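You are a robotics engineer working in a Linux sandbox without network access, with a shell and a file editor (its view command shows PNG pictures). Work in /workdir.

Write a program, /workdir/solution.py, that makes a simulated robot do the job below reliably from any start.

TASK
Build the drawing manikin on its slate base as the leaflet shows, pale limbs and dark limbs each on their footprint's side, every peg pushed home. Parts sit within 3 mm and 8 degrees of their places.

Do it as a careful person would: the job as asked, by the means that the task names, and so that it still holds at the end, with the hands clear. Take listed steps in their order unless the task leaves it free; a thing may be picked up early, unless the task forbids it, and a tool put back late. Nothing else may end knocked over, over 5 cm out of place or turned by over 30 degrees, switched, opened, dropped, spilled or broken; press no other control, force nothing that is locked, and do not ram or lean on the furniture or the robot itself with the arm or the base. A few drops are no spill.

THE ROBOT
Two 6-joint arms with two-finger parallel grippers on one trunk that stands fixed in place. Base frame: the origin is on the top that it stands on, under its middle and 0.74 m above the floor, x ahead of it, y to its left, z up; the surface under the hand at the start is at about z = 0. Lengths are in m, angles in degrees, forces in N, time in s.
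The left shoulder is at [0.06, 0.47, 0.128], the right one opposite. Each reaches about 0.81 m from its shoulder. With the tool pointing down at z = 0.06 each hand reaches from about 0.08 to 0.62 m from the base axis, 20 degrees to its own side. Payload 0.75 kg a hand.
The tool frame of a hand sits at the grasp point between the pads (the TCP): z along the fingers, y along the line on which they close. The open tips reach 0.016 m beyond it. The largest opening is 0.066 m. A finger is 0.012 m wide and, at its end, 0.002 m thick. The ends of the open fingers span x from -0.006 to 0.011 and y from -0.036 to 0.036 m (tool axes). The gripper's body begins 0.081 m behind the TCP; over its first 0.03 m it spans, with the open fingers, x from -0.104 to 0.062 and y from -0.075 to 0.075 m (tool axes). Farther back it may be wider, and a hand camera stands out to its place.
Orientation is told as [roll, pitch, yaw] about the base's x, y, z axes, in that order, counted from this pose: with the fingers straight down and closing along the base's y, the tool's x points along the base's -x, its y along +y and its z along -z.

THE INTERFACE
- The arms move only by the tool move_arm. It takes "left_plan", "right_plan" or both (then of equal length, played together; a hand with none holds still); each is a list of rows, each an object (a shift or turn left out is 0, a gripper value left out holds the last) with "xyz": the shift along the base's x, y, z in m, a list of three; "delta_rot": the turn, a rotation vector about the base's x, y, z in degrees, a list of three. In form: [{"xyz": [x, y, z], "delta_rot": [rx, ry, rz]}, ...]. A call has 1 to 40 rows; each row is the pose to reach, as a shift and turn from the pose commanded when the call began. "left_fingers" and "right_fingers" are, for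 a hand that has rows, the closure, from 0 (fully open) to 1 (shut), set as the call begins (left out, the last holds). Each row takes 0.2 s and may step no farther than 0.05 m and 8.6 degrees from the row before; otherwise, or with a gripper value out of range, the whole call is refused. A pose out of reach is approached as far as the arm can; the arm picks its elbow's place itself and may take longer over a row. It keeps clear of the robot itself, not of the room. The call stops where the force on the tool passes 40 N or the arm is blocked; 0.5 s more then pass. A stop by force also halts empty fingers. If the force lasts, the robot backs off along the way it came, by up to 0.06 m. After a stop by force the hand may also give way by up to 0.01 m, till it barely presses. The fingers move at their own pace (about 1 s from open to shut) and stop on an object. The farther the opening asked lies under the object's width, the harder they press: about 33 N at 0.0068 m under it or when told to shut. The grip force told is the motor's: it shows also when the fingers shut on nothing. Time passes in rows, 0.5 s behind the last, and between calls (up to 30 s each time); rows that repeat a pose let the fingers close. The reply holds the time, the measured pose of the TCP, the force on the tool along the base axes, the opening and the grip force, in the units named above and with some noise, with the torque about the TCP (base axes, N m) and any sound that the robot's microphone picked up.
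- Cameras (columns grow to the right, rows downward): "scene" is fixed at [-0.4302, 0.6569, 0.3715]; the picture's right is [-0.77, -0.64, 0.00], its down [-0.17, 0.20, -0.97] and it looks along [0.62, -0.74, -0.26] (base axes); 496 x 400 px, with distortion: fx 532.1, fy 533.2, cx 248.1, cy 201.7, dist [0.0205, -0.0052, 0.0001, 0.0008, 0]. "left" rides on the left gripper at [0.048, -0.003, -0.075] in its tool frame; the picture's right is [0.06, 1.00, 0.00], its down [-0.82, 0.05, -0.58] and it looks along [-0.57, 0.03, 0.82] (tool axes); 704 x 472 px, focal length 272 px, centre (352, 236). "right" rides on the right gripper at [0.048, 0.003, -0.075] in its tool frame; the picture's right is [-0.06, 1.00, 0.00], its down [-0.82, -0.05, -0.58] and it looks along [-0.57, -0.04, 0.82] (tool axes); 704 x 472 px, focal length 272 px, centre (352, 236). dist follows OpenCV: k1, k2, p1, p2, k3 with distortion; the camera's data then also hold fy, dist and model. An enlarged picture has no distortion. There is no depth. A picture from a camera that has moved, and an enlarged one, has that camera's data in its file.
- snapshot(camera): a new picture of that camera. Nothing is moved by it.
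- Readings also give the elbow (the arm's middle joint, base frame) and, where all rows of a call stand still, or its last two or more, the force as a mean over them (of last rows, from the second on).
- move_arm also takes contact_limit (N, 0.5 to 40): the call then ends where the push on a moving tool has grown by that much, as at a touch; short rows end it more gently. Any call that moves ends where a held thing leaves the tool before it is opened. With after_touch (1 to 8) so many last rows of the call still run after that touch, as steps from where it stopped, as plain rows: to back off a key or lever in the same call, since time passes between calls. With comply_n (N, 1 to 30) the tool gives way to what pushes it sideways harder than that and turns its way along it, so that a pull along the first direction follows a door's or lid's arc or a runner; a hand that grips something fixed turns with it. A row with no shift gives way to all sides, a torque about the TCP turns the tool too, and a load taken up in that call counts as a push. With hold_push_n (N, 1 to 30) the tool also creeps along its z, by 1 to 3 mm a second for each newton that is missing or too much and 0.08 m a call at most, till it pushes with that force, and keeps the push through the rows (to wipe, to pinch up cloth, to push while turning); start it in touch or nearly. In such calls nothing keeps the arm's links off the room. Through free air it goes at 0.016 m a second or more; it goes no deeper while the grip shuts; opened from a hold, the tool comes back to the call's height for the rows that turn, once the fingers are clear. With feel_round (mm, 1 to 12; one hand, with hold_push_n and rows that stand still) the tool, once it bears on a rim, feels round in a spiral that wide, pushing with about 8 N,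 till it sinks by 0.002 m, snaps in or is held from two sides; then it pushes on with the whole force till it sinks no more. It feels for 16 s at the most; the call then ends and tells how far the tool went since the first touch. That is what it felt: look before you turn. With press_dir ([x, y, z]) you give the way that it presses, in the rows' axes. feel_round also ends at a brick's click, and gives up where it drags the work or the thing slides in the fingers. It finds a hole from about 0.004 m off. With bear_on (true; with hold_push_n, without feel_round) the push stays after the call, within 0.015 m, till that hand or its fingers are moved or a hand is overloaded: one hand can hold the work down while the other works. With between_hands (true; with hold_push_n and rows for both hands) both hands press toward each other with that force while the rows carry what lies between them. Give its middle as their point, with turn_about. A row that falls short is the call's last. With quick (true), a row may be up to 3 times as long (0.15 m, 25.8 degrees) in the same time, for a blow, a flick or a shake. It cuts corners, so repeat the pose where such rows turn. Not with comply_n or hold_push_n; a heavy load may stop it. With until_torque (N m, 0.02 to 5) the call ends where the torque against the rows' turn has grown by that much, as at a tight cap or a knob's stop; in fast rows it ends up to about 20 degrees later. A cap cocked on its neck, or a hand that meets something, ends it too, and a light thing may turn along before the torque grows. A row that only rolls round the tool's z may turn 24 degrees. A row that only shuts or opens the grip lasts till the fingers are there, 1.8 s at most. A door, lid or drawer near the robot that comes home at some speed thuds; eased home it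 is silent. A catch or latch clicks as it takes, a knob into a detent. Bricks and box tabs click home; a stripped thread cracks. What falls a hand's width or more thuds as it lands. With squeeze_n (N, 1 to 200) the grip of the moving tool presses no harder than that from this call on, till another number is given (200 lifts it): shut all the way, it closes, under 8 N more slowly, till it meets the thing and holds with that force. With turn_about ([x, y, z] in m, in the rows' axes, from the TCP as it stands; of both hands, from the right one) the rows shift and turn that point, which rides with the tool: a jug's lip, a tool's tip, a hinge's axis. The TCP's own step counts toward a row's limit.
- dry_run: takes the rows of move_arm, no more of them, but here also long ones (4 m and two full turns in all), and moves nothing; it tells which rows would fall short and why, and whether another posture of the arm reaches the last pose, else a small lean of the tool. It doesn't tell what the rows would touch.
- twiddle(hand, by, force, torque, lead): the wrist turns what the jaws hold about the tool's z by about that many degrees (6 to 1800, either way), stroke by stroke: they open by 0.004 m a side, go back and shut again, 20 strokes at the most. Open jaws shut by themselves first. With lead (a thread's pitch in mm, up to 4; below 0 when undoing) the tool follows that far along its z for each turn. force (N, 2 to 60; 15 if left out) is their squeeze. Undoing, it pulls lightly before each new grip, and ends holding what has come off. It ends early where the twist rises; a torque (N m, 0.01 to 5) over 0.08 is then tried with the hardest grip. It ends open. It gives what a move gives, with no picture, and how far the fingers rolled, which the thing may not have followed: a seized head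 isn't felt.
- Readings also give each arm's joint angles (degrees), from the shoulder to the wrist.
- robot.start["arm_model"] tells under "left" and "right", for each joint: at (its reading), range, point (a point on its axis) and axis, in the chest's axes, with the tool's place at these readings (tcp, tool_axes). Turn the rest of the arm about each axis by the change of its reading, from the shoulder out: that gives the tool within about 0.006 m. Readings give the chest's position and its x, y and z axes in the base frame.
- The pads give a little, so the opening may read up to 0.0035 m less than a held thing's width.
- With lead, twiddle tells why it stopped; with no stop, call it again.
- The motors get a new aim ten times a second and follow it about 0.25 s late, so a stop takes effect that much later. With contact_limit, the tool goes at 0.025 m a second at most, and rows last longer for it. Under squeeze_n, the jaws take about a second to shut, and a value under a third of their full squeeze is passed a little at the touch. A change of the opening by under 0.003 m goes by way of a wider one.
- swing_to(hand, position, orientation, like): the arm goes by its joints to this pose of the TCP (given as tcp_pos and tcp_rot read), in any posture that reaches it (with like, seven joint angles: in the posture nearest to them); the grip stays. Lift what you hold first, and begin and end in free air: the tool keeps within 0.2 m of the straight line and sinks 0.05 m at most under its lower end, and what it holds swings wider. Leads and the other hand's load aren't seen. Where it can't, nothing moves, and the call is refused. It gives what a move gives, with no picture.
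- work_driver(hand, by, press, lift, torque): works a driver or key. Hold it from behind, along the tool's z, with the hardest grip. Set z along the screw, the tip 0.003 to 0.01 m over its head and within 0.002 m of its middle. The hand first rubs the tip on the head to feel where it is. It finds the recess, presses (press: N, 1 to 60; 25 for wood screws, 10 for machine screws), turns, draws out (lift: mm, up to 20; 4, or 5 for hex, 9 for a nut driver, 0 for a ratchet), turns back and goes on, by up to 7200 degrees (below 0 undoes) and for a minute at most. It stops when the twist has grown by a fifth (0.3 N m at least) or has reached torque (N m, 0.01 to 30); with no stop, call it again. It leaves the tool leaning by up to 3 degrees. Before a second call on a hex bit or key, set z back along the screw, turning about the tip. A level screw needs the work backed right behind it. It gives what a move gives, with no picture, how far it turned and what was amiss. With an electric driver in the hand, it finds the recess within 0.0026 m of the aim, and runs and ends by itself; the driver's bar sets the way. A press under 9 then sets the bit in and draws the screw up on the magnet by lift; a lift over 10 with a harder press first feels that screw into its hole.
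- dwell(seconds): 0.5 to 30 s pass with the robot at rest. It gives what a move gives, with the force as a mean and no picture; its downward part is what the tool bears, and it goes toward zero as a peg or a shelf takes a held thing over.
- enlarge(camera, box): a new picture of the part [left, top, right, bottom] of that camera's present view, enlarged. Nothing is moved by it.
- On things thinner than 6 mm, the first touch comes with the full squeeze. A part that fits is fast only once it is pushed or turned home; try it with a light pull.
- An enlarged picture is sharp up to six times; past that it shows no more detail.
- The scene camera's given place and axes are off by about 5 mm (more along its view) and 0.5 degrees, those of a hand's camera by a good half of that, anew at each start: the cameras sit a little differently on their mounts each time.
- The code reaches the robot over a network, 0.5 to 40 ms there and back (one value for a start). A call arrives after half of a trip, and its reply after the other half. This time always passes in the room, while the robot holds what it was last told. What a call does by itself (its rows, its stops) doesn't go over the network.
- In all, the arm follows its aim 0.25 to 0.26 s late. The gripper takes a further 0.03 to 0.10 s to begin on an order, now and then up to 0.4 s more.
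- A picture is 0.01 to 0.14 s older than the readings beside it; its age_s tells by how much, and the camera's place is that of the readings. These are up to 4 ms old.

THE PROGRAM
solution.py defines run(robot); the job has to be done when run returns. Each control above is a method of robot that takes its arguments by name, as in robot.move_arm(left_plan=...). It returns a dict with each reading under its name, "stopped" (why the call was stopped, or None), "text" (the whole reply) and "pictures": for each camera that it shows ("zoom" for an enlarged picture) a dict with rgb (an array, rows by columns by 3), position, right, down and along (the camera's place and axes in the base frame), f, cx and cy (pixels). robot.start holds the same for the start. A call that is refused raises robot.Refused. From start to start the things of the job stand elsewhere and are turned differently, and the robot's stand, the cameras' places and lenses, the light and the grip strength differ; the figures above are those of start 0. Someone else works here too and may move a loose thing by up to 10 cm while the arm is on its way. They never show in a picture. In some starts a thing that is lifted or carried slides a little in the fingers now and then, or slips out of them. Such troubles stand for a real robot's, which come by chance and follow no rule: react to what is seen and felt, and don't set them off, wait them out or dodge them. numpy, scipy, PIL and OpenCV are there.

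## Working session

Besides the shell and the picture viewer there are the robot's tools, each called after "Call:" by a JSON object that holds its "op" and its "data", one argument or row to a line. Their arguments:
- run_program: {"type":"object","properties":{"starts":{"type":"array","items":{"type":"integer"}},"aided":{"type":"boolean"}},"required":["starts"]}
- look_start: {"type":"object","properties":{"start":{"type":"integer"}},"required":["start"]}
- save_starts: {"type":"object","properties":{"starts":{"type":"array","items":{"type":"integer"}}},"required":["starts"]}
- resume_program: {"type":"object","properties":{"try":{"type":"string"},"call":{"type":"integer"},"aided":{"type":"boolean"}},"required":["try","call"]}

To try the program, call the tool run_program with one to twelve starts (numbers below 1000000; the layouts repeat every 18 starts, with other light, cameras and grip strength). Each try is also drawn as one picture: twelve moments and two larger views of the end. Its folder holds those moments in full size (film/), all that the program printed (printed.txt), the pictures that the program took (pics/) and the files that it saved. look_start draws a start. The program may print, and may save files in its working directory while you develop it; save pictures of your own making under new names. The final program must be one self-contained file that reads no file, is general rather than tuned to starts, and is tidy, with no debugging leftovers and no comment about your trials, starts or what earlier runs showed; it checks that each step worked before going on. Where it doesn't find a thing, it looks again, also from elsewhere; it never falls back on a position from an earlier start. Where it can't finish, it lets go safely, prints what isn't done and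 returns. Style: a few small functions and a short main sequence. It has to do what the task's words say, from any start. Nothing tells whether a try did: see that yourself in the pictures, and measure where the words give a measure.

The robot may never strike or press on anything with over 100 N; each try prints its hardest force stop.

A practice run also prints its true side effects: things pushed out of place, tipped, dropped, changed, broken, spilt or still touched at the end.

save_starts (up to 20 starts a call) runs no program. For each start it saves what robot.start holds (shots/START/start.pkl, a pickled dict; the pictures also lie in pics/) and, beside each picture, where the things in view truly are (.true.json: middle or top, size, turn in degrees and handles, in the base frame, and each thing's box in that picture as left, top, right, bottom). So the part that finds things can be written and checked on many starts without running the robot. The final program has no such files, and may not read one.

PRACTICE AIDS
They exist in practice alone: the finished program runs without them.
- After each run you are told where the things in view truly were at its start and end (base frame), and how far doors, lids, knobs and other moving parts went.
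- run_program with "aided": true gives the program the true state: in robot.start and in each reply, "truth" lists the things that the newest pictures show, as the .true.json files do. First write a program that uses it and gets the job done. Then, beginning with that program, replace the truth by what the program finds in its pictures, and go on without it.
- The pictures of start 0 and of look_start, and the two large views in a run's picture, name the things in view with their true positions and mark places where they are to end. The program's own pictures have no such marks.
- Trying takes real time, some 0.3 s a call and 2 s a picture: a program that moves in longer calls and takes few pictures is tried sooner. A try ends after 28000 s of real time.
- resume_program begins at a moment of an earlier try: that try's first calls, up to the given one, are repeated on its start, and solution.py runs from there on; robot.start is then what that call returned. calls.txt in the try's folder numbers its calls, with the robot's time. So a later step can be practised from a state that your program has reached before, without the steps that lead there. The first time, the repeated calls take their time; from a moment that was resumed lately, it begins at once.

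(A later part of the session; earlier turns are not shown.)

```bash
cd /workdir && cat src/30_vision.py src/35_finding.py
```

```text
# ---------------------------------------------------------------- seeing
# A body is a pair: its pieces, each with its tone, and its pose in the camera's frame.

LAYER = {"slate": 0, "print": 1, "pale": 2, "dark": 2, "finger": 3}
TONES = list(LAYER)


class View:
    """A picture from a hand: its lens, the camera's pose and the bodies that ride with it."""

    def __init__(self, picture, camera=None, riders=(), white=None):
        self.image = cv2.GaussianBlur(np.asarray(picture["rgb"], np.float32), (0, 0), 0.6)
        self.size = np.array(self.image.shape[1::-1])
        self.focal = picture["f"]
        self.centre = np.array([picture["cx"], picture["cy"]]) - 0.5
        self.camera, self.riders, self.white = camera, list(riders), white

    @cached_property
    def wood(self):
        return wood_map(self)

    def pixels(self, points):
        return points[..., :2] / points[..., 2:] * self.focal + self.centre

    def direction(self, pixel):
        ray = self.camera[:3, :3] @ np.append((pixel - self.centre) / self.focal, 1.0)
        return ray / np.linalg.norm(ray)

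    def on_level(self, pixel, height):
        """The point at this height that shows in the pixel."""
        ray = self.direction(pixel)
        return self.camera[:3, 3] + ray * (height - self.camera[2, 3]) / ray[2]

    def bodies(self, things):
        """Things of the room, each its pieces and pose, as bodies; the riders come last."""
        room = inverse(self.camera)
        return [(pieces, room @ frame) for pieces, frame in things] + self.riders

    def covered(self, things):
        """Where the fingers or the wood of these things show, with some margin."""
        tones = paint(self, silhouettes(self, self.bodies(things)))[..., 1]
        return cv2.dilate(tones, np.ones((5, 5))) > TONES.index("slate") + 1


def silhouettes(view, bodies):
    """The convex outlines of all pieces in view, from the back to the front."""
    found = []
    for number, (pieces, frame) in enumerate(bodies):
        for cloud, tone in pieces:
            points = apply(frame, cloud)
            points = points[points[:, 2] > 8 * MM]
            pixels = view.pixels(points)
            if len(points) > 2 and (pixels.max(0) > 0).all() and (pixels.min(0) < view.size).all():
                hull = cv2.convexHull(pixels.astype(np.float32), returnPoints=False)[:, 0]
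                order = (LAYER[tone], -np.linalg.norm(points.mean(0)))
                found.append((order, number, TONES.index(tone), points[hull]))
    return [item[1:] for item in sorted(found, key=lambda item: item[0])]


def paint(view, hulls):
    """For each pixel the body and the tone that lie in front, counted from one."""
    labels = np.zeros((*view.size[::-1], 2), np.uint8)
    for number, tone, corners in hulls:
        polygon = np.round(view.pixels(corners) * 16).astype(np.int32)
        cv2.fillConvexPoly(labels, polygon, (number + 1, tone + 1), shift=4)
    return labels


def walk_round(view, corners, gap):
    """Evenly spaced points on a convex outline, with their outward normals in the picture."""
    after = np.roll(corners, -1, 0)
    sides = view.pixels(after) - view.pixels(corners)
    lengths = np.hypot(*sides.T) + 1e-9
    way = np.r_[0, np.cumsum(lengths)]
    gap = min(gap, way[-1] / 16)
    stops = np.arange(gap / 2, way[-1], gap)
    i = np.searchsorted(way, stops) - 1
    share = ((stops - way[i]) / lengths[i])[:, None]
    share = share * corners[i, 2:] / (share * corners[i, 2:] + (1 - share) * after[i, 2:])
    normals = sides[i, ::-1] * [1, -1] / lengths[i, None]
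    return corners[i] + share * (after[i] - corners[i]), normals


class Outline:
    """The points at which the bodies ought to show an edge in a view."""

    def __init__(self, view, bodies):
        hulls = silhouettes(view, bodies)
        labels = paint(view, hulls)
        rows = [np.zeros((0, 8))]
        for number, tone, corners in hulls:
            points, normals = walk_round(view, corners, 12 if TONES[tone] == "slate" else 5)
            pixels = view.pixels(points)
            framed = ((pixels > 5) & (pixels < view.size - 6)).all(1)
            points, normals, pixels = points[framed], normals[framed], pixels[framed]
            inner, near, far = (labels[tuple(np.round(pixels + d * normals).astype(int).T[::-1])]
                                for d in (-1, 2, 4))
            clear = (inner == (number + 1, tone + 1)).all(1)
            for blocker in (tone + 1, TONES.index("finger") + 1):
                clear &= (near[:, 1] != blocker) & (far[:, 1] != blocker)
            weight = edge_trust(apply(inverse(bodies[number][1]), points), TONES[tone]) * clear
            tags = np.tile([number, tone], (len(points), 1))
            rows.append(np.c_[points, normals, weight, tags][weight > 0])
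        rows = np.vstack(rows)
        self.view, self.points, self.normals = view, rows[:, :3], rows[:, 3:5]
        self.weight, self.body, self.tone = rows[:, 5], *rows[:, 6:].T.astype(int)

    def edges(self, reach):
        """Offsets along each normal, in half pixels, and how clear an edge lies at each."""
        offsets = np.arange(-reach - 4, reach + 4.1, 0.5)
        normals = self.normals[:, None, None]
        grid = (self.view.pixels(self.points)[:, None, None] + offsets[:, None, None] * normals
                + np.arange(-2, 3)[:, None] * normals[..., ::-1] * [-1, 1])
        colours = cv2.remap(self.view.image, grid.reshape(len(grid), -1, 2).astype(np.float32),
                            None, cv2.INTER_LINEAR, borderMode=cv2.BORDER_REPLICATE)
        colours = colours.reshape(*grid.shape[:3], 3).mean(2)
        slope = np.linalg.norm(gaussian_filter1d(colours, 1.6, axis=1, order=1), axis=2)
        before, here, after = slope[:, 7:-9], slope[:, 8:-8], slope[:, 9:-7]
        peak = (here > before) & (here >= maximum_filter1d(slope, 7, axis=1)[:, 8:-8])
        fine = 0.25 * (before - after) / np.minimum(before - 2 * here + after, -1e-6)
        logs = np.log(gaussian_filter1d(colours, 1.2, axis=1) + 10)
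        inside, step = logs[:, 4:-12], logs[:, 4:-12] - logs[:, 12:-4]
        contrast = step.mean(2) ** 2 + 27 * step.var(2)
        woody = np.clip((inside[..., 0] - inside[..., 2] - 0.05) / 0.2, 0.1, 1)
        woody[np.isin(self.tone, [TONES.index("slate"), TONES.index("finger")])] = 1
        return offsets[8:-8] + fine * peak, peak * woody * contrast / (contrast + 0.04)

    def match(self, blur):
        """For each point the offset of the likeliest edge and the belief in it."""
        if not len(self.points):
            return np.zeros(0), np.zeros(0)
        offsets, clarity = self.edges(int(3 * blur + 1))
        belief = clarity * np.exp(-0.5 * (offsets / blur) ** 2)
        best = np.arange(len(belief)), belief.argmax(1)
        return offsets[best], belief[best]

    def levers(self):
        """How far each point moves along its normal as its body shifts and turns."""
        depth = self.points[:, 2:]
        along = -(self.normals * self.points[:, :2]).sum(1, keepdims=True) / depth
        push = np.hstack([self.normals, along]) * self.view.focal / depth
        return np.hstack([push, np.cross(self.points, push)])


def edge_trust(local, tone):
    """Rims that may lie in their own shadow count little; of a finger only the blade counts."""
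    x, _, z = local.T
    if tone == "finger":
        return 1.0 * ((z > -18 * MM) | ((x < 0.33 * z - 6 * MM) & (z > -38 * MM)))
    return np.where(z < 1.5 * MM, 0.2, 1.0) * (0.5 if tone == "slate" else 1.0)


def motions(scene, guess, spread):
    """For each view, how its bodies shift and turn with one spread of each unknown."""
    def frames(values):
        return [np.array([frame for _, frame in bodies]) for _, bodies in scene(values)]

    undo = [np.linalg.inv(stack) for stack in frames(guess)]
    tried = [frames(guess + 1e-3 * step) for step in np.diag(spread)]
    result = []
    for i, back in enumerate(undo):
        d = np.array([trial[i] for trial in tried]) @ back
        six = np.concatenate([d[..., :3, 3], d[..., [2, 0, 1], [1, 2, 0]]], axis=2) / 1e-3
        result.append(six.transpose(1, 2, 0))
    return result


def best_draw(outlines, slopes, start, reach):
    """The step, in spreads, that lays the most outline points on edges within reach."""
    clarity = np.vstack([o.edges(reach)[1] * o.weight[:, None] for o in outlines if len(o.points)])
    few = slice(None, None, len(clarity) // 300 + 1)
    clarity, slopes = np.pad(clarity[few], ((0, 0), (1, 1))), np.vstack(slopes)[few]
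    rows, random = np.arange(len(slopes)), np.random.default_rng(0)
    steps = np.zeros((1, len(start)))
    scatter = np.eye(len(start))
    for blur in reach / 8 * 0.6 ** np.arange(4):
        drawn = random.normal(size=(3000, len(start))) @ scatter.T
        steps = np.vstack([steps, steps[random.integers(len(steps), size=3000)] + drawn])
        field = gaussian_filter1d(maximum_filter1d(clarity, int(3 * blur) | 1, axis=1), 1.5 * blur)
        field[:, [0, -1]] = 0
        columns = np.clip(np.round(2 * (steps @ slopes.T + reach)) + 1, 0, 4 * reach + 2)
        score = field[rows, columns.astype(int)].mean(1) - 0.003 * ((start + steps) ** 2).sum(1)
        steps = steps[np.argsort(-score)[:25]]
        stiffness = slopes.T @ slopes / len(slopes) / (0.6 * blur) ** 2 + 2 * np.eye(len(start))
        scatter = np.linalg.cholesky(np.linalg.inv(stiffness))
    return steps[0]


def fit(scene, spread, guess=None, reach=0, blurs=(4, 2.5, 1.5, 1, 1)):
    """The unknowns that lay the outlines of a scene on the edges in its pictures.

    scene(unknowns) lists (view, bodies); the unknowns are expected within their spread of zero.
    With a reach (pixels) the outlines are first sought that far from where they are guessed.
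    """
    spread = np.asarray(spread, float)
    guess = np.zeros(len(spread)) if guess is None else np.array(guess, float)
    for blur in (None,) * bool(reach) + tuple(blurs):
        outlines = [Outline(view, bodies) for view, bodies in scene(guess)]
        if not any(len(o.points) for o in outlines):
            break
        slopes = [np.einsum("ij,ijk->ik", o.levers(), motion[o.body])
                  for o, motion in zip(outlines, motions(scene, guess, spread))]
        if blur is None:
            guess += spread * best_draw(outlines, slopes, guess / spread, reach)
            continue
        stiffness, pull = np.eye(len(spread)), -guess / spread
        for outline, slope in zip(outlines, slopes):
            offset, belief = outline.match(blur)
            weighted = slope.T * belief * outline.weight / blur**2
            stiffness, pull = stiffness + weighted @ slope, pull + weighted @ offset
        guess += spread * np.linalg.solve(stiffness, pull)
    return guess


def support(sights, numbers):
    """The share of these bodies' outlines that lies on edges, over a list of (view, bodies)."""
    found = total = 0.0
    for view, bodies in sights:
        outline = Outline(view, bodies)
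        weight = outline.weight * np.isin(outline.body, numbers)
        found, total = found + weight @ outline.match(1.2)[1], total + weight.sum()
    return found / (total + 3)


# ---------------------------------------------------------------- finding things by their wood

def white_of(view):
    """The colour of the table top, which fills most of a view from above."""
    logs = np.log(view.image + 6).reshape(-1, 3)
    logs = logs[view.image.reshape(-1, 3).max(1) < 248]
    return np.median(logs[logs.mean(1) > np.percentile(logs.mean(1), 75)], 0)


def wood_map(view):
    """For each pixel 0, or 1 if it has the colour of pale wood, or 2 if that of dark wood."""
    red, green, blue = np.moveaxis(np.log(view.image + 6) - view.white, 2, 0)
    warmth = red - blue
    sure = (warmth > 0.14) & (red - green > 0.25 * warmth)
    sure &= (green - blue > 0.3 * (red - green) - 0.12) & (view.image[..., 0] > 12)
    sure = cv2.morphologyEx(sure.astype(np.uint8), cv2.MORPH_OPEN, np.ones((3, 3)))
    # Glossy rims mirror what the wood stands on, so they need only be warmer than that.
    rim = int(view.focal / 110) * 2 + 1
    ground = cv2.erode(cv2.blur(warmth, (5, 5)), np.ones((3 * rim, 3 * rim)))
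    wood = sure | (cv2.dilate(sure, np.ones((rim, rim))) & (warmth > ground + 0.2))
    darkness = cv2.blur(sure * (red - green - 0.53 * warmth), (rim, rim))
    return wood * np.where(darkness > 0, 2, 1)


class Blob:
    """A connected patch of wood colour."""

    def __init__(self, view, contour, tones):
        self.view = view
        self.corner, size = np.reshape(cv2.boundingRect(contour), (2, 2))
        self.mask = cv2.fillPoly(np.zeros(size[::-1], np.uint8), [contour - self.corner], 1) > 0
        pixels = np.argwhere(self.mask)[:, ::-1] + self.corner
        self.area, self.centre = len(pixels), pixels.mean(0)
        counts = np.bincount(tones[pixels[:, 1], pixels[:, 0]], minlength=3)
        self.tone = "dark" if counts[2] > counts[1] else "pale"


def blobs_in(view, known=()):
    """The patches of wood in a view, leaving out the known things."""
    tones = view.wood * ~view.covered(known)
    contours = cv2.findContours((tones > 0).astype(np.uint8), cv2.RETR_EXTERNAL,
                                cv2.CHAIN_APPROX_SIMPLE)[0]
    blobs = [Blob(view, contour, tones) for contour in contours if cv2.contourArea(contour) > 40]
    return [blob for blob in blobs if view.direction(blob.centre)[2] < -0.4]


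def guess_base(view):
    """Poses of the base at which a pale and a dark patch would be its two footprints."""
    blobs, poses = blobs_in(view), []
    for pale, dark in ((a, b) for a in blobs for b in blobs if (a.tone, b.tone) == ("pale", "dark")):
        a, b = (view.on_level(blob.centre, 22 * MM) for blob in (pale, dark))
        if 22 * MM < np.linalg.norm(b - a) < 52 * MM and 0.55 < pale.area / dark.area < 1.8:
            yaw = np.arctan2(*(b - a)[1::-1])
            poses.append(shift(*(a + b)[:2] / 2) @ turn(z=yaw) @ shift(y=10 * MM))
    return poses


def fit_thing(views, pieces, frame, spread, reach, known=(), pivot=None):
    """The pose near frame that suits the views best, and the share of the outline found there.

    The spread holds three shifts in mm and three turns in degrees, in the pivot's frame.
    """
    if pivot is None:
        pivot = shift(*apply(frame, np.vstack([cloud for cloud, _ in pieces]).mean(0)))

    def moved(six):
        return pivot @ nudge(six) @ inverse(pivot) @ frame

    def scene(six):
        return [(view, view.bodies([(pieces, moved(six)), *known])) for view in views]

    six = fit(scene, np.multiply(spread, MM_DEG), reach=reach)
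    return moved(six), support(scene(six), [0])


def see_base(view):
    """The pose of the bare base, or None."""
    fits = [fit_thing([view], BASE_PIECES, guess, (12, 12, 15, 4, 4, 4), 20)
            for guess in guess_base(view)]
    frame, share = max(fits, key=lambda item: item[1], default=(None, 0))
    return frame if share > 0.55 else None


def overlap(blob, part, frame):
    """Slides a part at its height onto a patch: how well it covers the patch, and its pose."""
    view = blob.view
    frame = frame.copy()
    middle = apply(frame, part.middle)
    frame[:3, 3] += view.on_level(blob.centre, middle[2]) - middle
    seen = inverse(view.camera) @ frame
    hulls = [cv2.convexHull(view.pixels(apply(seen, cloud)).astype(np.float32))[:, 0]
             for cloud in part.coarse]
    origin = np.floor(np.vstack(hulls).min(0))
    shape = np.zeros((np.vstack(hulls).max(0) - origin + 2).astype(int)[::-1], np.uint8)
    for hull in hulls:
        cv2.fillConvexPoly(shape, ((hull - origin) * 16).astype(np.int32), 1, shift=4)
    pixels = np.argwhere(shape)[:, ::-1]
    centre = pixels.mean(0)
    x, y = np.round(pixels - centre + blob.centre - blob.corner).astype(int).T
    inside = (x >= 0) & (y >= 0) & (x < blob.mask.shape[1]) & (y < blob.mask.shape[0])
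    common = blob.mask[y[inside], x[inside]].sum()
    frame[:3, 3] += view.on_level(blob.centre, middle[2]) - view.on_level(centre + origin, middle[2])
    return common / (blob.area + len(pixels) - common), frame


def guess_part(blobs, part, rests):
    """For each patch that the part might be, how well it fits at best, and in which pose."""
    guesses = []
    for blob in (blob for blob in blobs if blob.tone == part.tone):
        for rest in rests:
            spins = np.arange(0, 360, 360 if part.round and rest[2, 2] > 0.99 else 15) * DEG
            tried = [overlap(blob, part, turn(z=spin) @ rest) for spin in spins[::3]]
            if max(score for score, _ in tried) > 0.4:
                tried = [overlap(blob, part, turn(z=spin) @ rest) for spin in spins]
                scores = np.array([score for score, _ in tried])
                best = scores >= np.maximum(0.55, maximum_filter1d(scores, 9, mode="wrap"))
                guesses += [tried[i] for i in np.flatnonzero(best)]
    return [frame for _, frame in sorted(guesses, key=lambda item: -item[0])]


def agreement(views, part, frame, known):
    """How well a part's silhouettes agree with the patches of wood that they lie on, 0 to 1."""
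    shares, weights = [0], [20]
    for view in views:
        free = ~view.covered(known)
        shows = paint(view, silhouettes(view, view.bodies([(part.pieces, frame)])))[..., 0] == 1
        shows &= free
        patches = cv2.connectedComponents(((view.wood > 0) & free).astype(np.uint8))[1]
        touched = np.isin(patches, np.unique(patches[shows])) & (patches > 0)
        same = shows & (view.wood == (1 if part.tone == "pale" else 2))
        shares.append(same.sum() / max((shows | touched).sum(), 1))
        weights.append(shows.sum())
    return np.average(shares, weights=weights)


def see_part(views, blobs, part, rests, spread, known):
    """The best pose of a part over several views, and how well the pictures bear it out."""
    tried, best = [], (None, 0)
    for guess in guess_part(blobs, part, rests):
        if len(tried) < 4 * len(rests) and all(part.apart(guess, t) > 10 * MM for t in tried):
            tried.append(guess)
            frame, share = fit_thing(views, part.pieces, guess, spread, 14)
            share = np.sqrt(share * agreement(views, part, frame, known))
            best = max(best, (frame, share), key=lambda item: item[1])
    return best
```

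```bash
cd /workdir && cat src/40_arm.py src/50_calibration.py src/60_planning.py
```

```text
# ---------------------------------------------------------------- an arm and its camera

OPEN = 66 * MM
STIFFNESS = np.array([170.0, 170.0, 150.0, 80.0, 80.0, 40.0])  # of the joints, N m per radian
WIDE_BOX = [132, 0, 572, 295]  # the part of a hand's picture that the fingers leave mostly free


def read_pose(reply, side):
    rotation = Rotation.from_euler("xyz", reply[side + "_tcp_rot"], degrees=True).as_matrix()
    return pose(rotation, reply[side + "_tcp_pos"]) @ turn(y=np.pi)


def camera_pose(picture):
    axes = np.stack([picture["right"], picture["down"], picture["along"]], 1)
    return pose(Rotation.from_matrix(axes).as_matrix(), picture["position"])


def straight(start, end, step=25 * MM, angle=6 * DEG):
    """Poses along a straight line, without its start."""
    six = change(start, end)
    count = int(max(np.linalg.norm(six[:3]) / step, np.linalg.norm(six[3:]) / angle)) + 1
    return [changed(start, six * (i + 1) / count) for i in range(count)]


def trailing(q, way):
    """By how much joints at these angles stay behind their aim, by the way that they move."""
    out = wrist_radius(q)
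    sag = np.array([0, 0.19 - 2.76 * out, -0.5, 0, -0.05, 0])
    friction = np.array([0.17, 1.79 * out, 0.41, 0.22, 0.22, 0.2])
    return (sag + way * friction) * DEG


def zoom_box(lens, points, margin):
    """A box of the picture's own shape that holds these points of the camera's frame."""
    pixels = np.clip(lens.pixels(np.maximum(points, [-9, -9, 10 * MM])), 0, lens.size)
    share = np.clip(((np.ptp(pixels, axis=0) + 2 * margin) / lens.size).max(), 1 / 6, 0.95)
    half = share * lens.size / 2
    middle = np.clip((pixels.min(0) + pixels.max(0)) / 2, half, lens.size - half)
    return [int(round(edge)) for edge in (*(middle - half), *(middle + half))]


class Arm:
    """Moves in true poses: it allows for the offsets of its joints and for how they trail."""

    def __init__(self, robot, side):
        self.robot, self.side = robot, side
        self.offset, self.way = np.zeros(6), np.zeros(6)
        self.snapped, self.white = False, None
        self.note(robot.start)
        self.command = self.goal = self.pose
        self.lens = View(robot.start["pictures"][side])
        self.told_mount = inverse(self.pose) @ camera_pose(robot.start["pictures"][side])
        self.mount = self.told_mount

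    def note(self, reply):
        self.joints = joints_for(self.side, read_pose(reply, self.side))
        self.width = reply[self.side + "_width"]
        self.snapped |= "snap" in str(reply.get("heard"))
        self.reply = reply

    @property
    def pose(self):
        return forward(self.side, self.joints + self.offset)

    def aims(self, goals, lead=0):
        """The poses to command so that the hand passes through the goals."""
        before, commands = self.joints, []
        for goal in goals:
            q = joints_for(self.side, goal) - self.offset
            moves = np.abs(q - before) > 0.04 * DEG
            self.way = np.where(moves, np.sign(q - before), self.way)
            before = np.where(moves, q, before)
            commands.append(forward(self.side, q + trailing(q, self.way) + lead))
        return commands

    def swing(self, goal):
        """Goes through free air; afterwards the commanded pose is known for certain."""
        command, = self.aims([goal])
        angles = Rotation.from_matrix((command @ turn(y=np.pi))[:3, :3]).as_euler("xyz", True)
        posture = np.insert(np.degrees(joints_for(self.side, command)), 2, 0)
        self.note(self.robot.swing_to(hand=self.side, position=command[:3, 3].tolist(),
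                                      orientation=angles.tolist(), like=posture.tolist()))
        self.command, self.goal = command, goal

    def plan(self, commands):
        steps = [change(self.command, command) for command in commands]
        return {self.side + "_plan": [
            {"xyz": step[:3].tolist(), "delta_rot": np.degrees(step[3:]).tolist()} for step in steps]}

    def send(self, commands, opening=None):
        fingers = {} if opening is None else {
            self.side + "_fingers": float(np.clip(1 - opening / OPEN, 0, 1))}
        for first in range(0, len(commands), 40):
            batch = commands[first:first + 40]
            reply = self.robot.move_arm(**self.plan(batch), **fingers)
            self.note(reply)
            if reply["stopped"]:
                self.command, self.goal = read_pose(reply, self.side), self.pose
                raise Trouble(f"the {self.side} arm stopped: {reply['stopped']}")
            self.command = batch[-1]

    def play(self, goals, opening=None, lead=0):
        """Passes through these poses, one a row; the lead is added to the joints' aims."""
        self.send(self.aims(goals, lead), opening)
        self.goal = goals[-1]

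    def go(self, *goals, step=20 * MM, opening=None):
        legs = zip((self.goal,) + goals, goals)
        path = [p for start, end in legs for p in straight(start, end, step)]
        self.play(path + path[-1:], opening)

    def grip(self, opening):
        self.send([self.command] * 6, opening)

    def relax(self):
        """Stops pressing on whatever the hand touches."""
        self.way = np.zeros(6)
        self.play([self.pose] * 2)

    def settle(self, tolerance=1.1 * MM):
        """Urges the joints on till the hand is at its goal."""
        lead = np.zeros(6)
        for _ in range(6):
            if distance(self.goal, self.pose) < tolerance:
                return
            lead += 0.5 * (joints_for(self.side, self.goal) - self.offset - self.joints)
            self.play([self.goal], lead=np.clip(lead, -0.7 * DEG, 0.7 * DEG))
        if distance(self.goal, self.pose) > 3 * tolerance:
            raise Trouble(f"the {self.side} hand does not get to its place")

    def look(self, points=None, margin=20, box=WIDE_BOX):
        """A picture from the hand, enlarged round these points of the room if there are any."""
        if points is not None:
            box = zoom_box(self.lens, apply(inverse(self.pose @ self.mount), points), margin)
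        picture = self.robot.enlarge(camera=self.side, box=box)["pictures"]["zoom"]
        self.joints = joints_for(self.side, camera_pose(picture) @ inverse(self.told_mount))
        fingers = (finger_pieces(self.width), inverse(self.mount))
        return View(picture, self.pose @ self.mount, [fingers], self.white)


# ---------------------------------------------------------------- calibration

WORK_SPOT = np.array([0.17, 0.0, 0.02])  # where the hands look first: between the arms, ahead
# Views of the base: turn away from the arm's plane and tilt in degrees, and distance.
CALIBRATION_VIEWS = [(0, -5, 0.24), (55, 15, 0.27), (0, 35, 0.28), (-55, 15, 0.27), (0, 28, 0.38)]


def bearing(side, point):
    return np.arctan2(*(point - shoulder(side))[1::-1])


def vantage(side, point, swerve=0.0, tilt=0.0, away=0.3):
    """A pose of the tool in which its camera has a point in plain view."""
    ahead = away * np.array([-np.sin(12 * DEG), 0, np.cos(12 * DEG)]) + [0.048, 0, -0.075]
    return tool_pose(point, bearing(side, point) + swerve, tilt) @ shift(*-ahead)


def rest_pose(side):
    return tool_pose((0.2, 0.33 * SIDES[side], 0.25), -45 * DEG * SIDES[side], 0)


def calibrate_mount(arm):
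    """Finds how the camera sits on the hand, from the outlines of the fingers."""
    views = []
    for opening in (20 * MM, OPEN):
        arm.grip(opening)
        views.append(arm.look(box=[18, 0, 686, 448]))

    def scene(six):
        return [(view, [(view.riders[0][0], inverse(arm.told_mount @ nudge(six)))])
                for view in views]

    six = fit(scene, np.multiply((3, 3, 3, 0.4, 0.4, 0.4), MM_DEG), reach=24)
    dbg('mount',six*U6,support(scene(six), [0]))
    if support(scene(six), [0]) < 0.5:
        raise Trouble(f"the {arm.side} camera does not show the fingers")
    arm.mount, arm.white = arm.told_mount @ nudge(six), white_of(views[-1])


def sight_base(arm, point, away=0.33, swerve=0.0, tilt=0.0):
    """Looks for the base round a point: the joints' readings and its pose in the tool's frame."""
    arm.go(vantage(arm.side, point, swerve, tilt, away), step=30 * MM)
    base = see_base(arm.look())
    return None if base is None else (arm, arm.joints, inverse(arm.pose) @ base)


def solve_offsets(arms, sightings):
    """Sets the joints' offsets with which all sightings show one level base; gives that base."""
    def seen(arm, joints, base):
        return forward(arm.side, joints + arm.offset) @ base

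    def misses(values):
        for arm, offset in zip(arms, values[3:].reshape(-1, 6)):
            arm.offset = offset
        base = shift(*values[:2]) @ turn(z=values[2])
        errors = [change(base, seen(*sighting)) / MM_DEG for sighting in sightings]
        return np.append(np.divide(errors, (1.5, 1.5, 1.5, 0.5, 0.5, 0.3)), values[3:] / (2.5 * DEG))

    last = seen(*sightings[-1])
    start = np.r_[last[:2, 3], yaw_of(last), np.ravel([arm.offset for arm in arms])]
    values = least_squares(misses, start, loss="soft_l1").x
    dbg('offsets',values[:2]*1000,values[2:]/DEG,np.abs(misses(values)[:-12]).max())
    if np.abs(misses(values)).max() > 5:
        raise Trouble("the views of the base do not agree")
    return shift(*values[:2]) @ turn(z=values[2])


def calibrate(arms):
    """Measures the errors of both cameras and arms on the bare base; gives the base's pose."""
    sightings = []
    for arm in arms:
        arm.offset = np.zeros(6)
        arm.swing(rest_pose(arm.side))
    for arm in arms:
        calibrate_mount(arm)
        places = [WORK_SPOT + (x, y * SIDES[arm.side], 0)
                  for x, y in ((0, 0.05), (0, -0.04), (0, 0.14), (0.08, 0.05), (-0.07, 0.05))]
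        sighting = next(filter(None, (sight_base(arm, place) for place in places)), None)
        if sighting is None:
            raise Trouble("the base is not in sight")
        sightings.append(sighting)
        base = solve_offsets(arms, sightings)
        for swerve, tilt, away in CALIBRATION_VIEWS:
            sighting = sight_base(arm, base[:3, 3], away, swerve * DEG, tilt * DEG)
            if sighting is not None:
                sightings.append(sighting)
                base = solve_offsets(arms, sightings)
        arm.go(rest_pose(arm.side), step=30 * MM)
        if sum(sighting[0] is arm for sighting in sightings) < 5:
            raise Trouble("the base showed in too few views")
    return base


# ---------------------------------------------------------------- keeping clear

def box(x, y, z):
    return MM * np.array([(a, b, c) for a in x for b in y for c in z], float)


def post(x, y, radius, height, lean=0.0):
    levels = np.arange(0, height + 1, 20)
    return loft(levels, radius, x=x + lean * levels, y=y, section=ROUND[::2])


GRIPPER_BODY = [box((-108, 64), (-76, 76), (-125, -81)), box((28, 70), (-24, 24), (-95, -64)),
                box((-45, 45), (-45, 45), (-240, -125))]
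# The robot's own pole and shoulders, and the slope beyond which the leaflet may stand.
FIXTURES = np.vstack([post(0, 0, 52, 80), post(0, 0, 28, 500, -0.2),
                      post(60, 470, 98, 40), post(60, 470, 65, 160),
                      post(60, -470, 98, 40), post(60, -470, 65, 160),
                      [(0.325 + 0.55 * z, y, z) for z in np.arange(0, 0.25, 0.03)
                       for y in np.arange(-0.33, 0.3, 0.03)]])
OVER_PARTS = 0.118  # things are carried above this height


def scatter(pieces):
    """Points on and in the pieces of a shape, to stand for it as an obstacle."""
    random, points = np.random.default_rng(0), []
    for cloud, _ in pieces:
        count = int(np.ptp(cloud, axis=0).sum() / (2 * MM))
        ends = cloud[random.integers(len(cloud), size=(2, count))]
        points += [ends[0], ends[0] + random.random((count, 1)) * (ends[1] - ends[0])]
    return np.vstack(points)


class Solid:
    """Convex pieces that ride on the tool, each wrapped in a few planes."""

    NORMALS = np.array([n / np.linalg.norm(n) for n in box(*[(-1, 0, 1)] * 3) if n.any()])

    def __init__(self, clouds):
        self.corners = np.vstack(clouds)
        self.pieces = []
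        for cloud in clouds:
            normals = self.NORMALS
            if len(cloud) < 8:
                normals = np.vstack([normals, ConvexHull(cloud).equations[:, :3]])
            self.pieces.append((normals.T, (cloud @ normals.T).max(0)))

    def clearance(self, tool, points, far=30 * MM):
        local = apply(inverse(tool), points)
        local = local[((local > self.corners.min(0) - far) & (local < self.corners.max(0) + far)).all(1)]
        return min((local @ normals - bounds).max(1).min(initial=far)
                   for normals, bounds in self.pieces)

    def lowest(self, tool):
        return (self.corners @ tool[2, :3]).min() + tool[2, 3]


def hand_solid(opening, load=()):
    return Solid(GRIPPER_BODY + [cloud for cloud, _ in finger_pieces(opening)] + list(load))


def strain(q):
    """How awkward a posture is; infinite if it is beyond the arm."""
    room = np.minimum(q - JOINT_RANGE[0], JOINT_RANGE[1] - q) / DEG
    if room.min() < 0 or wrist_radius(q) < 0.06:
        return np.inf
    tight = np.append(1 - room / 20, 2 - wrist_radius(q) / 0.06)
    return 3 * (np.maximum(tight, 0) ** 2).sum() + (q[3] / (40 * DEG)) ** 2 + (q[5] / (120 * DEG)) ** 2


def joint_path(side, postures):
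    """Poses of the tool, a row apart, as the joints pass evenly through some postures."""
    for a, b in zip(postures, postures[1:]):
        rates = np.array([jacobian(side, q) @ (b - a) for q in (a, (a + b) / 2, b)])
        count = int((np.linalg.norm(rates.reshape(3, 2, 3), axis=2) / (30 * MM, 7 * DEG)).max()) + 1
        yield from (forward(side, q) for q in np.linspace(a, b, count + 1)[1:])


def route(side, start, goal, solid, obstacles):
    """A path through free air, as direct as can be found."""
    margin = min(22 * MM, *(solid.clearance(end, obstacles) - 2 * MM for end in (start, goal)))
    floor = min(OVER_PARTS, solid.lowest(start), solid.lowest(goal)) - 4 * MM
    a, b = joints_for(side, start), joints_for(side, goal)
    random = np.random.default_rng(0)
    for spread in np.linspace(0, 0.8, 400):
        vias = np.linspace(a, b, 4)[1:3] + spread * random.normal(size=(2, 6)) * (1, 1, 1, 0, 0.5, 0)
        if all(strain(q) < np.inf for q in vias) and all(
                solid.lowest(tool) > floor and solid.clearance(tool, obstacles) > margin
                for tool in joint_path(side, [a, *vias, b])):
            dbg('route',spread,margin*1000,floor*1000)
            return list(joint_path(side, [a, *vias, b]))
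    raise Trouble(f"the {side} arm finds no free way")


# ---------------------------------------------------------------- choosing a grip

# For each kind, in mm: the height on its axis at which it is gripped, how far the finger tips
# pass that point, and its width there; and whether the grip may face any way round the axis.
GRIPS = {"foot": (20.5, 4.5, 17, True), "shin": (43, 10, 22, True), "thigh": (45, 10, 27.5, True),
         "pelvis": (14, 7, 35.5, False), "chest": (36, 8, 38, False), "neck": (10, 4, 18, True),
         "head": (26, 8, 32, True), "upper arm": (9.5, 4.5, 24, False),
         "forearm": (16, 8, 17.5, True), "hand": (13, 5, 13, False)}
FINGER_TIP = MM * np.array([3.5, 0, 16.3])


class Grip:
    """A way to take a part up: which arm, and how the part then sits in its tool's frame."""

    def __init__(self, arm, part, tilt, facing):
        height, bite, width, _ = GRIPS[part.kind]
        self.arm, self.part, self.tilt = arm, part, tilt
        self.pinch = shift(*FINGER_TIP) @ shift(z=-bite * MM)
        self.held = self.pinch @ inverse(tool_pose((0, 0, height * MM), facing, tilt))
        self.width, self.opening = width * MM, min(OPEN, (width + 22) * MM)
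        self.twist = np.eye(4)

    def load(self):
        return [apply(self.held, cloud) for cloud in self.part.coarse]

    def taking(self):
        """The tool's poses at the part, just off its pin, and over all other parts."""
        at = self.part.pose @ self.twist @ inverse(self.held)
        lean = max(np.arccos(-at[2, 2]) - 15 * DEG, 0)
        outward = -at[:2, 2] / max(np.linalg.norm(at[:2, 2]), 1e-6)
        rise = max(OVER_PARTS - 16 * MM - apply(self.part.pose, self.part.cloud)[:, 2].min(), 0.02)
        off = shift(z=16 * MM) @ at
        return at, off, shift(*outward * np.tan(lean) * rise, rise) @ off

    def placing(self, seat):
        """The tool's poses with the part home, just over its peg, and standing off."""
        at = seat @ inverse(self.held)
        over = shift(z=self.part.peg_length + 10 * MM) @ at
        return at, over, shift(z=15 * MM) @ over @ shift(0, 25 * MM * SIDES[self.arm.side], -25 * MM)


def pass_cost(side, tools, solid, obstacles):
    """How awkward and how tight it is to pass through some poses."""
    cost = max(strain(joints_for(side, tool)) for tool in tools)
    if cost == np.inf:
        return cost
    path = [tools[0]] + [p for a, b in zip(tools, tools[1:]) for p in straight(a, b)]
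    clearance = min(solid.clearance(tool, obstacles) for tool in path)
    return np.inf if clearance < 3 * MM else cost + 6 * max(0, 1 - clearance / (18 * MM)) ** 2


def grips_for(arm, part, seat, obstacles):
    """The grips with which an arm can both take a part and place it, the easiest first."""
    ground = apply(part.pose, part.cloud)[:, 2].min()
    facings = [0] if part.round else np.arange(0, 360, 15 if GRIPS[part.kind][3] else 180) * DEG
    beside_seat = obstacles[np.linalg.norm(obstacles - seat[:3, 3], axis=1) > 35 * MM]
    ranked = []
    for tilt, facing in ((t * DEG, f) for t in range(0, 75, 5) for f in facings):
        grip = Grip(arm, part, tilt, facing)
        hand, laden = hand_solid(grip.opening), hand_solid(grip.opening, grip.load())
        places = [pass_cost(arm.side, grip.placing(seat @ twist), hand, beside_seat)
                  for twist in part.alike()]
        if min(places) == np.inf:
            continue
        takes = [pass_cost(arm.side, grip.taking(), laden, obstacles)
                 if hand.lowest(grip.taking()[0]) > ground + MM else np.inf
                 for grip.twist in part.alike()]
        grip.twist, grip.seating = (part.alike()[np.argmin(costs)] for costs in (takes, places))
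        liked = (10 if part.kind == "foot" else 28) * DEG
        ranked.append((min(takes) + 2 * min(places) + ((tilt - liked) / (15 * DEG)) ** 2, grip))
    dbg('costs',sorted((round(c,1),round(g.tilt/DEG)) for c,g in ranked)[:4])
    return [grip for cost, grip in sorted(ranked, key=lambda item: item[0]) if cost < np.inf]
```

```bash
cd /workdir && cat src/70_bench.py src/80_job.py dev/hook.py dev/ov.py dev/env.py
```

```text
# ---------------------------------------------------------------- what is where

class Bench:
    """The arms and what they have seen of the base and the parts."""

    def __init__(self, robot):
        self.arms = [Arm(robot, side) for side in SIDES]
        self.parts = kit()
        self.base = None

    def figure(self):
        """The pieces of the base and of all that is built on it, in the base's frame."""
        return BASE_PIECES + [(apply(part.place, cloud), tone)
                              for part in self.parts if part.home for cloud, tone in part.pieces]

    def things(self, but=None):
        loose = [part for part in self.parts if part.pose is not None and part is not but]
        return [(self.figure(), self.base)] + [(part.pieces, part.pose) for part in loose]

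    def obstacles(self, but=None):
        return np.vstack([FIXTURES] + [apply(frame, scatter(pieces))
                                       for pieces, frame in self.things(but)])

    def travel(self, arm, goal, load=(), opening=None):
        """Takes a hand through free air to a pose, once the other hand is out of the way."""
        for other in self.arms:
            if other is not arm and distance(other.goal, rest_pose(other.side)) > 0.01:
                self.move(other, rest_pose(other.side))
        self.move(arm, goal, load, opening)

    def move(self, arm, goal, load=(), opening=None):
        path = route(arm.side, arm.goal, goal, hand_solid(OPEN, load), self.obstacles())
        arm.play(path + [goal], opening)

    def survey(self, arm):
        """Looks over an arm's own side of the table and notes the parts that stand there."""
        views = []
        for x, y in ((0.15, 0.13), (0.15, 0.21), (0.16, 0.29)):
            point = np.array([x, y * SIDES[arm.side], 0.02])
            self.travel(arm, vantage(arm.side, point, tilt=-5 * DEG), opening=OPEN)
            views.append(arm.look())
        for part in self.parts:
            if part.pose is not None and part.pose[1, 3] * SIDES[arm.side] > 0:
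                part.pose = None
        for part in sorted(self.parts, key=lambda part: -part.volume):
            if part.pose is None and not part.home:
                blobs = [blob for view in views for blob in blobs_in(view, self.things())
                         if view.on_level(blob.centre, 0.03)[1] * SIDES[arm.side] > 0]
                frame, belief = see_part(views, blobs, part, [shift(z=MAT_TOP)],
                                         (4, 4, 3, 0.3, 0.3, 8), self.things())
                if frame is not None: dbg('seen',part.name,belief,chk(arm,part,frame))
                if belief > 0.6:
                    part.pose = frame


# ---------------------------------------------------------------- taking a part

def look_at_part(bench, arm, part, spread):
    """Takes a close look at a loose part and notes its pose."""
    view = arm.look(apply(part.pose, part.cloud), 28)
    frame, share = fit_thing([view], part.pieces, part.pose, spread, 60, bench.things(but=part))
    dbg('locate',change(part.pose,frame)*U6,share,agreement([view],part,frame,bench.things(but=part)),chk(arm,part,frame))
    if share < 0.5:
        part.pose = None
        raise Trouble(f"the {part.name} is not where it was")
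    part.pose = frame


def choose_grip(bench, part):
    for arm in sorted(bench.arms, key=lambda arm: -part.pose[1, 3] * SIDES[arm.side]):
        for grip in grips_for(arm, part, bench.base @ part.place, bench.obstacles(but=part)):
            return grip
    raise Trouble(f"no grip reaches the {part.name}")


def take(bench, part):
    """Picks a part up and lifts it clear of the others."""
    grip = choose_grip(bench, part)
    arm = grip.arm
    dbg('grip',arm.side,grip.tilt/DEG,joints_for(arm.side,grip.taking()[0])/DEG,joints_for(arm.side,grip.placing(bench.base@part.place@grip.seating)[0])/DEG)
    bench.travel(arm, grip.taking()[2], opening=OPEN)
    look_at_part(bench, arm, part, (5, 5, 3, 0.2, 0.2, 4))
    arm.go(grip.taking()[1], step=15 * MM, opening=grip.opening)
    look_at_part(bench, arm, part, (2, 2, 2, 0.2, 0.2, 2))
    arm.go(grip.taking()[0], step=5 * MM)
    arm.settle()
    dbg('grasp err',change(arm.goal,arm.pose)*U6)
    arm.grip(0)
    dbg('width',arm.width*1000,grip.width*1000)
    if not -5 * MM < arm.width - grip.width < 2 * MM:
        raise Trouble(f"the fingers did not close on the {part.name} as they should")
    grip.held = inverse(arm.pose) @ part.pose @ grip.twist
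    _, off, over = grip.taking()
    arm.play(straight(arm.pose, off, 4 * MM) + straight(off, over, 15 * MM))
    part.pose = None
    grip.held = shift(y=-apply(grip.held, (0, 0, GRIPS[part.kind][0] * MM))[1]) @ grip.held
    return grip


# ---------------------------------------------------------------- setting a part on its peg

def look_at_seat(bench, grip, earlier=()):
    """Measures how the part sits in the hand, and where the figure stands; gives the view."""
    arm, part = grip.arm, grip.part
    seat = bench.base @ part.place
    lower = part.cloud[part.cloud[:, 2] < 45 * MM]
    view = arm.look(np.vstack([apply(arm.pose @ grip.held, lower), apply(seat, loft([-35, 0], 18))]))
    view.riders.append((part.pieces, inverse(arm.mount) @ grip.held))
    base, share = fit_thing([*earlier, view], bench.figure(), bench.base, (4, 4, 3, 0.3, 0.3, 0.7),
                            60, pivot=seat)
    dbg('figure',change(seat,base@part.place)*U6,share)
    if share < 0.5:
        raise Trouble("the figure is not where it was")
    bench.base = base
    view.riders.pop()
    for spread in ((1.2, 0.4, 1.2, 1.2, 1.5, 1.2), (5, 1, 5, 6, 15, 6)):
        frame, share = fit_thing([view], part.pieces, arm.pose @ grip.held, spread, int(20 * spread[0]),
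                                 [(bench.figure(), base)], arm.pose @ grip.pinch)
        dbg('held',change(inverse(grip.pinch)@grip.held@inverse(grip.held)@grip.pinch,inverse(grip.pinch)@inverse(arm.pose)@frame@inverse(grip.held)@grip.pinch)*U6,share)
        if share > 0.5:
            grip.held = inverse(arm.pose) @ frame
            view.riders.append((part.pieces, inverse(arm.mount) @ grip.held))
            return view
    raise Trouble(f"the {part.name} does not show in the hand")


def press_home(grip, seat):
    """Lowers the part onto its peg, steering it to the middle, and pushes till it snaps."""
    arm, peg_top = grip.arm, grip.part.peg_length
    arm.snapped = False
    steer, push, waited = np.zeros(6), 0.0, 0
    miss = change(seat, arm.pose @ grip.held)
    while not arm.snapped and waited < 7:
        height = miss[2]
        inside = height < peg_top - 3.5 * MM
        moves = jacobian(arm.side, arm.joints + arm.offset, grip.held)
        drop = 4 * MM if inside else np.clip((height - peg_top) / 2, 1.5 * MM, 4 * MM)
        arm.play([shift(z=max(height - drop, 0)) @ seat @ inverse(grip.held)],
                 lead=steer - push * moves[2] / STIFFNESS)
        miss = change(seat, arm.pose @ grip.held)
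        dbg('down',miss*U6,push,arm.reply[arm.side+'_contact_force'])
        if height - miss[2] < 0.5 * MM:
            push, waited = min(push + (2 if inside else 1), 12 if inside else 2), waited + 1
        if not inside:
            steer -= 0.4 * np.linalg.solve(moves, miss * (1, 1, 0, 1, 1, 1))
    return arm.snapped


def place(bench, grip):
    """Carries a part to the figure and pushes it home."""
    arm, part = grip.arm, grip.part

    def seat():
        return bench.base @ part.place @ grip.seating

    bench.base = levelled(bench.base, 0)
    bench.travel(arm, grip.placing(seat())[2], grip.load())
    for _ in range(4):
        first = look_at_seat(bench, grip)
        arm.go(grip.placing(seat())[1], step=10 * MM)
        look_at_seat(bench, grip, [first])
        if press_home(grip, seat()):
            part.home = True
            return
        lifted = shift(z=grip.placing(seat())[1][2, 3] - arm.pose[2, 3]) @ arm.pose
        arm.play(straight(arm.pose, lifted, 4 * MM))
        arm.go(grip.placing(seat())[2], step=10 * MM)
    raise Trouble(f"the {part.name} does not go home")


def let_go(bench, grip):
    """Opens the fingers, backs away, and checks that the part stays in its place."""
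    arm, part = grip.arm, grip.part
    arm.relax()
    arm.grip(grip.opening)
    arm.go(shift(z=10 * MM) @ arm.goal @ shift(z=-60 * MM), step=12 * MM)
    seat = bench.base @ part.place
    view = arm.look(apply(seat, np.vstack([part.cloud, loft([-35], 18)])))
    part.home = False
    base, s0 = fit_thing([view], bench.figure(), bench.base, (2, 2, 2, 0.3, 0.3, 0.7), 30, [(part.pieces, seat)], seat)
    seat = base @ part.place
    frame, share = fit_thing([view], part.pieces, seat, (1, 1, 1.5, 1, 1, 4), 30, [(bench.figure(), base)], seat)
    dbg('check',change(seat,frame)*U6,s0,share,final(arm,part))
    part.home = True
    arm.go(arm.goal @ shift(z=-30 * MM))


def run(robot):
    bench = Bench(robot)
    bench.base = calibrate(bench.arms)
    for arm in bench.arms[::-1]:
        bench.survey(arm)
    for part in bench.parts:
        dbg('=====',part.name)
        grip = take(bench, part)
        place(bench, grip)
        let_go(bench, grip)
    for arm in bench.arms:
        bench.move(arm, rest_pose(arm.side))

# ======== dev hook
import pickle as _pk, time as _tm, traceback as _tb
_LOG=[];_TXT=[];_OV=[]
np.set_printoptions(precision=2,suppress=True,linewidth=200)
def dbg(*a): _TXT.append('[%d] '%len(_LOG)+' '.join(('%.2f'%x if isinstance(x,(float,np.floating)) else str(x)) for x in a))
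U6=np.r_[[1000]*3,[1/DEG]*3]
def overlay(view,bodies):
    im=(255*(np.clip(view.image,0,255)/255.)**0.8).astype('u1');o=Outline(view,bodies);b=o.match(1.2)[1]
    for p,w in zip(view.pixels(o.points),b): cv2.circle(im,(int(round(p[0])),int(round(p[1]))),1,(0,255,0) if w>0.35 else (255,0,0),-1)
    return im[:,:,::-1].copy()
_fit=fit
def fit(scene,spread,*a,**k):
    x=_fit(scene,spread,*a,**k)
    if _OVER[0]:
        for i,(v,b) in enumerate(scene(x)[-2:]): _OV.append((len(_LOG),cv2.imencode('.jpg',overlay(v,b),[1,80])[1]))
    return x
_OVER=[True]
_TR={}
def _true(name,pieces):
    t=_TR.get(name)
    if t is None: return None
    V=np.vstack([c for c,_ in pieces]);mid=(V.min(0)+V.max(0))/2;T=turn(z=t['yaw']*DEG);T[:3,3]=np.array(t['centre'])-T[:3,:3]@mid;return T,t['tilt']
def _nm(p): return ('%s manikin %s'%(p.tone,p.kind)) if p.place[0,3] else 'manikin '+p.kind
def chk(arm,p,frame):
    t=_true(_nm(p),p.pieces)
    return '' if t is None else 'vs truth %s tilt %s'%(np.round(change(t[0],frame)*U6,1),t[1])
def final(arm,p):
    t=_true(_nm(p),p.pieces);b=_true('manikin base',BASE_PIECES)
    return '' if t is None or b is None else 'TRUE %s tilt %s'%(np.round(change(p.place,inverse(b[0])@t[0])*U6,1)[[0,1,2,5]],t[1])
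def _seen(truth):
    for t in truth or []:
        o=_TR.get(t['name'])
        if o and 'centre' in t and t['centre'][2]<.07 and o['centre'][2]<.07 and np.hypot(*np.subtract(t['centre'],o['centre'])[:2])>.004: dbg('MOVED',t['name'],o['centre'],t['centre'],o.get('yaw'),t.get('yaw'),t.get('tilt'))
        _TR[t['name']]=t
class _Proxy:
    def __init__(s,r): s._r=r;s.start=r.start;s.Refused=r.Refused;_seen(r.start.get('truth'))
    def __getattr__(s,name):
        def call(**kw):
            t=_tm.time()
            try: r=getattr(s._r,name)(**kw)
            except s.Refused as e:
                _LOG.append(dict(name=name,kw=kw,refused=str(e)));dbg('REFUSED',name,e);raise
            d={k:v for k,v in r.items() if k!='pictures'}
            d['pics']={k:{a:b for a,b in v.items() if a!='rgb'} for k,v in r.get('pictures',{}).items()}
            _LOG.append(dict(name=name,kw=kw,reply=d,real=_tm.time()-t))
            _seen(r.get('truth'))
            odd={k:v for k,v in d.items() if v and k not in('text','t','truth','pics','taken') and not k.startswith(('left_','right_','chest','left joints','right joints')) and name not in('enlarge','dry_run')}
            if odd: dbg('NOTE',name,odd)
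            return r
        return call
_run=run
def run(robot):
    t=_tm.time()
    try: _run(_Proxy(robot))
    except Exception: dbg(_tb.format_exc());print(_tb.format_exc()[-600:])
    finally:
        dbg('real',_tm.time()-t,'cpu',_tm.process_time())
        _pk.dump(dict(start=robot.start,log=_LOG),open('log.pkl','wb'));_pk.dump(_OV,open('ov.pkl','wb'));open('dbg.txt','w').write('\n'.join(_TXT)+'\n')
"""ov.py run cols scale call call ... : overlays (last made at each call number) -> /tmp/a.png ; p<call> = raw picture of that call"""
import sys,pickle,cv2,numpy as np,glob,os
def pic_files(run):
    L=pickle.load(open(run+'/log.pkl','rb'))['log']
    files=[f for f in sorted(glob.glob(run+'/pics/*.png'),key=lambda f:int(os.path.basename(f).split('_')[0])) if not os.path.basename(f).startswith('000')]
    return dict(zip([i+1 for i,l in enumerate(L) if l.get('reply',{}).get('pics')],files))
if __name__=='__main__':
    if os.path.exists('/tmp/a.png'): os.remove('/tmp/a.png')
    run=sorted(glob.glob('/workdir/runs/'+sys.argv[1]+'*'))[-1] if not os.path.isdir(sys.argv[1]) else sys.argv[1];cols=int(sys.argv[2]);sc=float(sys.argv[3])
    O=dict(pickle.load(open(run+'/ov.pkl','rb'))) if os.path.exists(run+'/ov.pkl') else {};F=pic_files(run) if os.path.exists(run+'/log.pkl') else {};ims=[]
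    for a in sys.argv[4:]:
        if a[0]=='p': k=min(F,key=lambda k:abs(k-int(a[1:])));im=cv2.imread(F[k])
        elif a[0]=='f': k=a;im=cv2.imread(sorted(glob.glob(run+'/film/*'))[int(a[1:])])
        else: k=min(O,key=lambda k:abs(k-int(a)));im=cv2.imdecode(O[k],1)
        if im.shape[1]==704: im=im[::-1,::-1]
        c=np.zeros((472,704,3),'u1');s=min(472/im.shape[0],704/im.shape[1]);im=cv2.resize(im,None,fx=s,fy=s);c[:im.shape[0],:im.shape[1]]=im[:472,:704]
        c=cv2.resize(c,None,fx=sc,fy=sc,interpolation=cv2.INTER_AREA);cv2.putText(c,str(k),(3,14),0,.5,(0,255,255));ims.append(c)
    while len(ims)%cols: ims.append(ims[0]*0)
    cv2.imwrite('/tmp/a.png',np.vstack([np.hstack(ims[i:i+cols]) for i in range(0,len(ims),cols)]))
import glob,pickle,sys,os,json
exec(''.join(open(f).read() for f in sorted(glob.glob('/workdir/src/*.py'))))
np.set_printoptions(precision=2,suppress=True,linewidth=200)
U6=np.r_[[1000]*3,[1/DEG]*3]
def rundir(p): return p if os.path.isdir(p) else sorted(glob.glob('/workdir/runs/'+p+'*'))[-1]
def load(p): return pickle.load(open(rundir(p)+'/log.pkl','rb'))
def track(p,side):
    """per call: (n, joint rows commanded, joints read, force, entry)"""
    D=load(p);cmd=read_pose(D['start'],side);out=[]
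    for n,l in enumerate(D['log']):
        if 'reply' not in l: continue
        k=l['kw']
        if l['name']=='swing_to' and k['hand']==side: rows=[read_pose({side+'_tcp_pos':k['position'],side+'_tcp_rot':k['orientation']},side)]
        elif l['name']=='move_arm' and side+'_plan' in k: rows=[changed(cmd,np.r_[r['xyz'],np.radians(r['delta_rot'])]) for r in k[side+'_plan']]
        else: continue
        r=l['reply'];out.append((n+1,np.array([joints_for(side,c) for c in [cmd]+rows]),joints_for(side,read_pose(r,side)),np.array(r.get(side+'_mean force',r[side+'_contact_force'])),l));cmd=rows[-1]
    return out
def pictures(p):
    """call number -> picture dict (with rgb, camera, last reading), and the merged truth"""
    run=rundir(p);D=load(p);files=[f for f in sorted(glob.glob(run+'/pics/*.png'),key=lambda f:int(os.path.basename(f).split('_')[0])) if not os.path.basename(f).startswith('000')]
    out={};last=D['start'];truth={t['name']:t for t in last.get('truth',[])};k=0
    for n,l in enumerate(D['log']):
        r=l.get('reply')
        if not r: continue
        if 'left_tcp_pos' in r: last=r
        truth.update({t['name']:t for t in r.get('truth',[])})
        if r['pics']: out[n+1]=dict(list(r['pics'].values())[0],file=files[k],cam=l['kw'].get('camera'),last=last,truth=dict(truth));k+=1
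    return out,truth,D
def view_of(c):
    v=View(dict(c,rgb=cv2.imread(c['file'])[:,:,::-1]))
    if c['cam'] in SIDES: v.joints=joints_for(c['cam'],read_pose(c['last'],c['cam']));v.width=c['last'][c['cam']+'_width']
    return v
def show(ims,cols,sc=1):
    ims=[cv2.resize(np.clip(i,0,255).astype('u1'),None,fx=sc,fy=sc,interpolation=cv2.INTER_AREA) for i in ims];ims=[i if i.ndim==3 else np.dstack([i]*3) for i in ims]
    while len(ims)%cols: ims.append(ims[0]*0)
    cv2.imwrite('/tmp/a.png',np.vstack([np.hstack(ims[i:i+cols]) for i in range(0,len(ims),cols)])[:,:,::-1])
def overlay(view,bodies,r=1):
    im=np.clip(view.image,0,255).astype('u1').copy();o=Outline(view,bodies);b=o.match(1.2)[1]
    for p,w in zip(view.pixels(o.points),b): cv2.circle(im,(int(round(p[0])),int(round(p[1]))),r,(0,255,0) if w>0.35 else (255,0,0),-1)
    return im
def truepose(t,pieces):
    V=np.vstack([c for c,_ in pieces]);mid=(V.min(0)+V.max(0))/2;T=turn(z=t['yaw']*DEG);T[:3,3]=np.array(t['centre'])-T[:3,:3]@mid;T[2,3]=t['foot_top_z'][0];return T
if os.path.exists('/tmp/a.png'): os.remove('/tmp/a.png')
```

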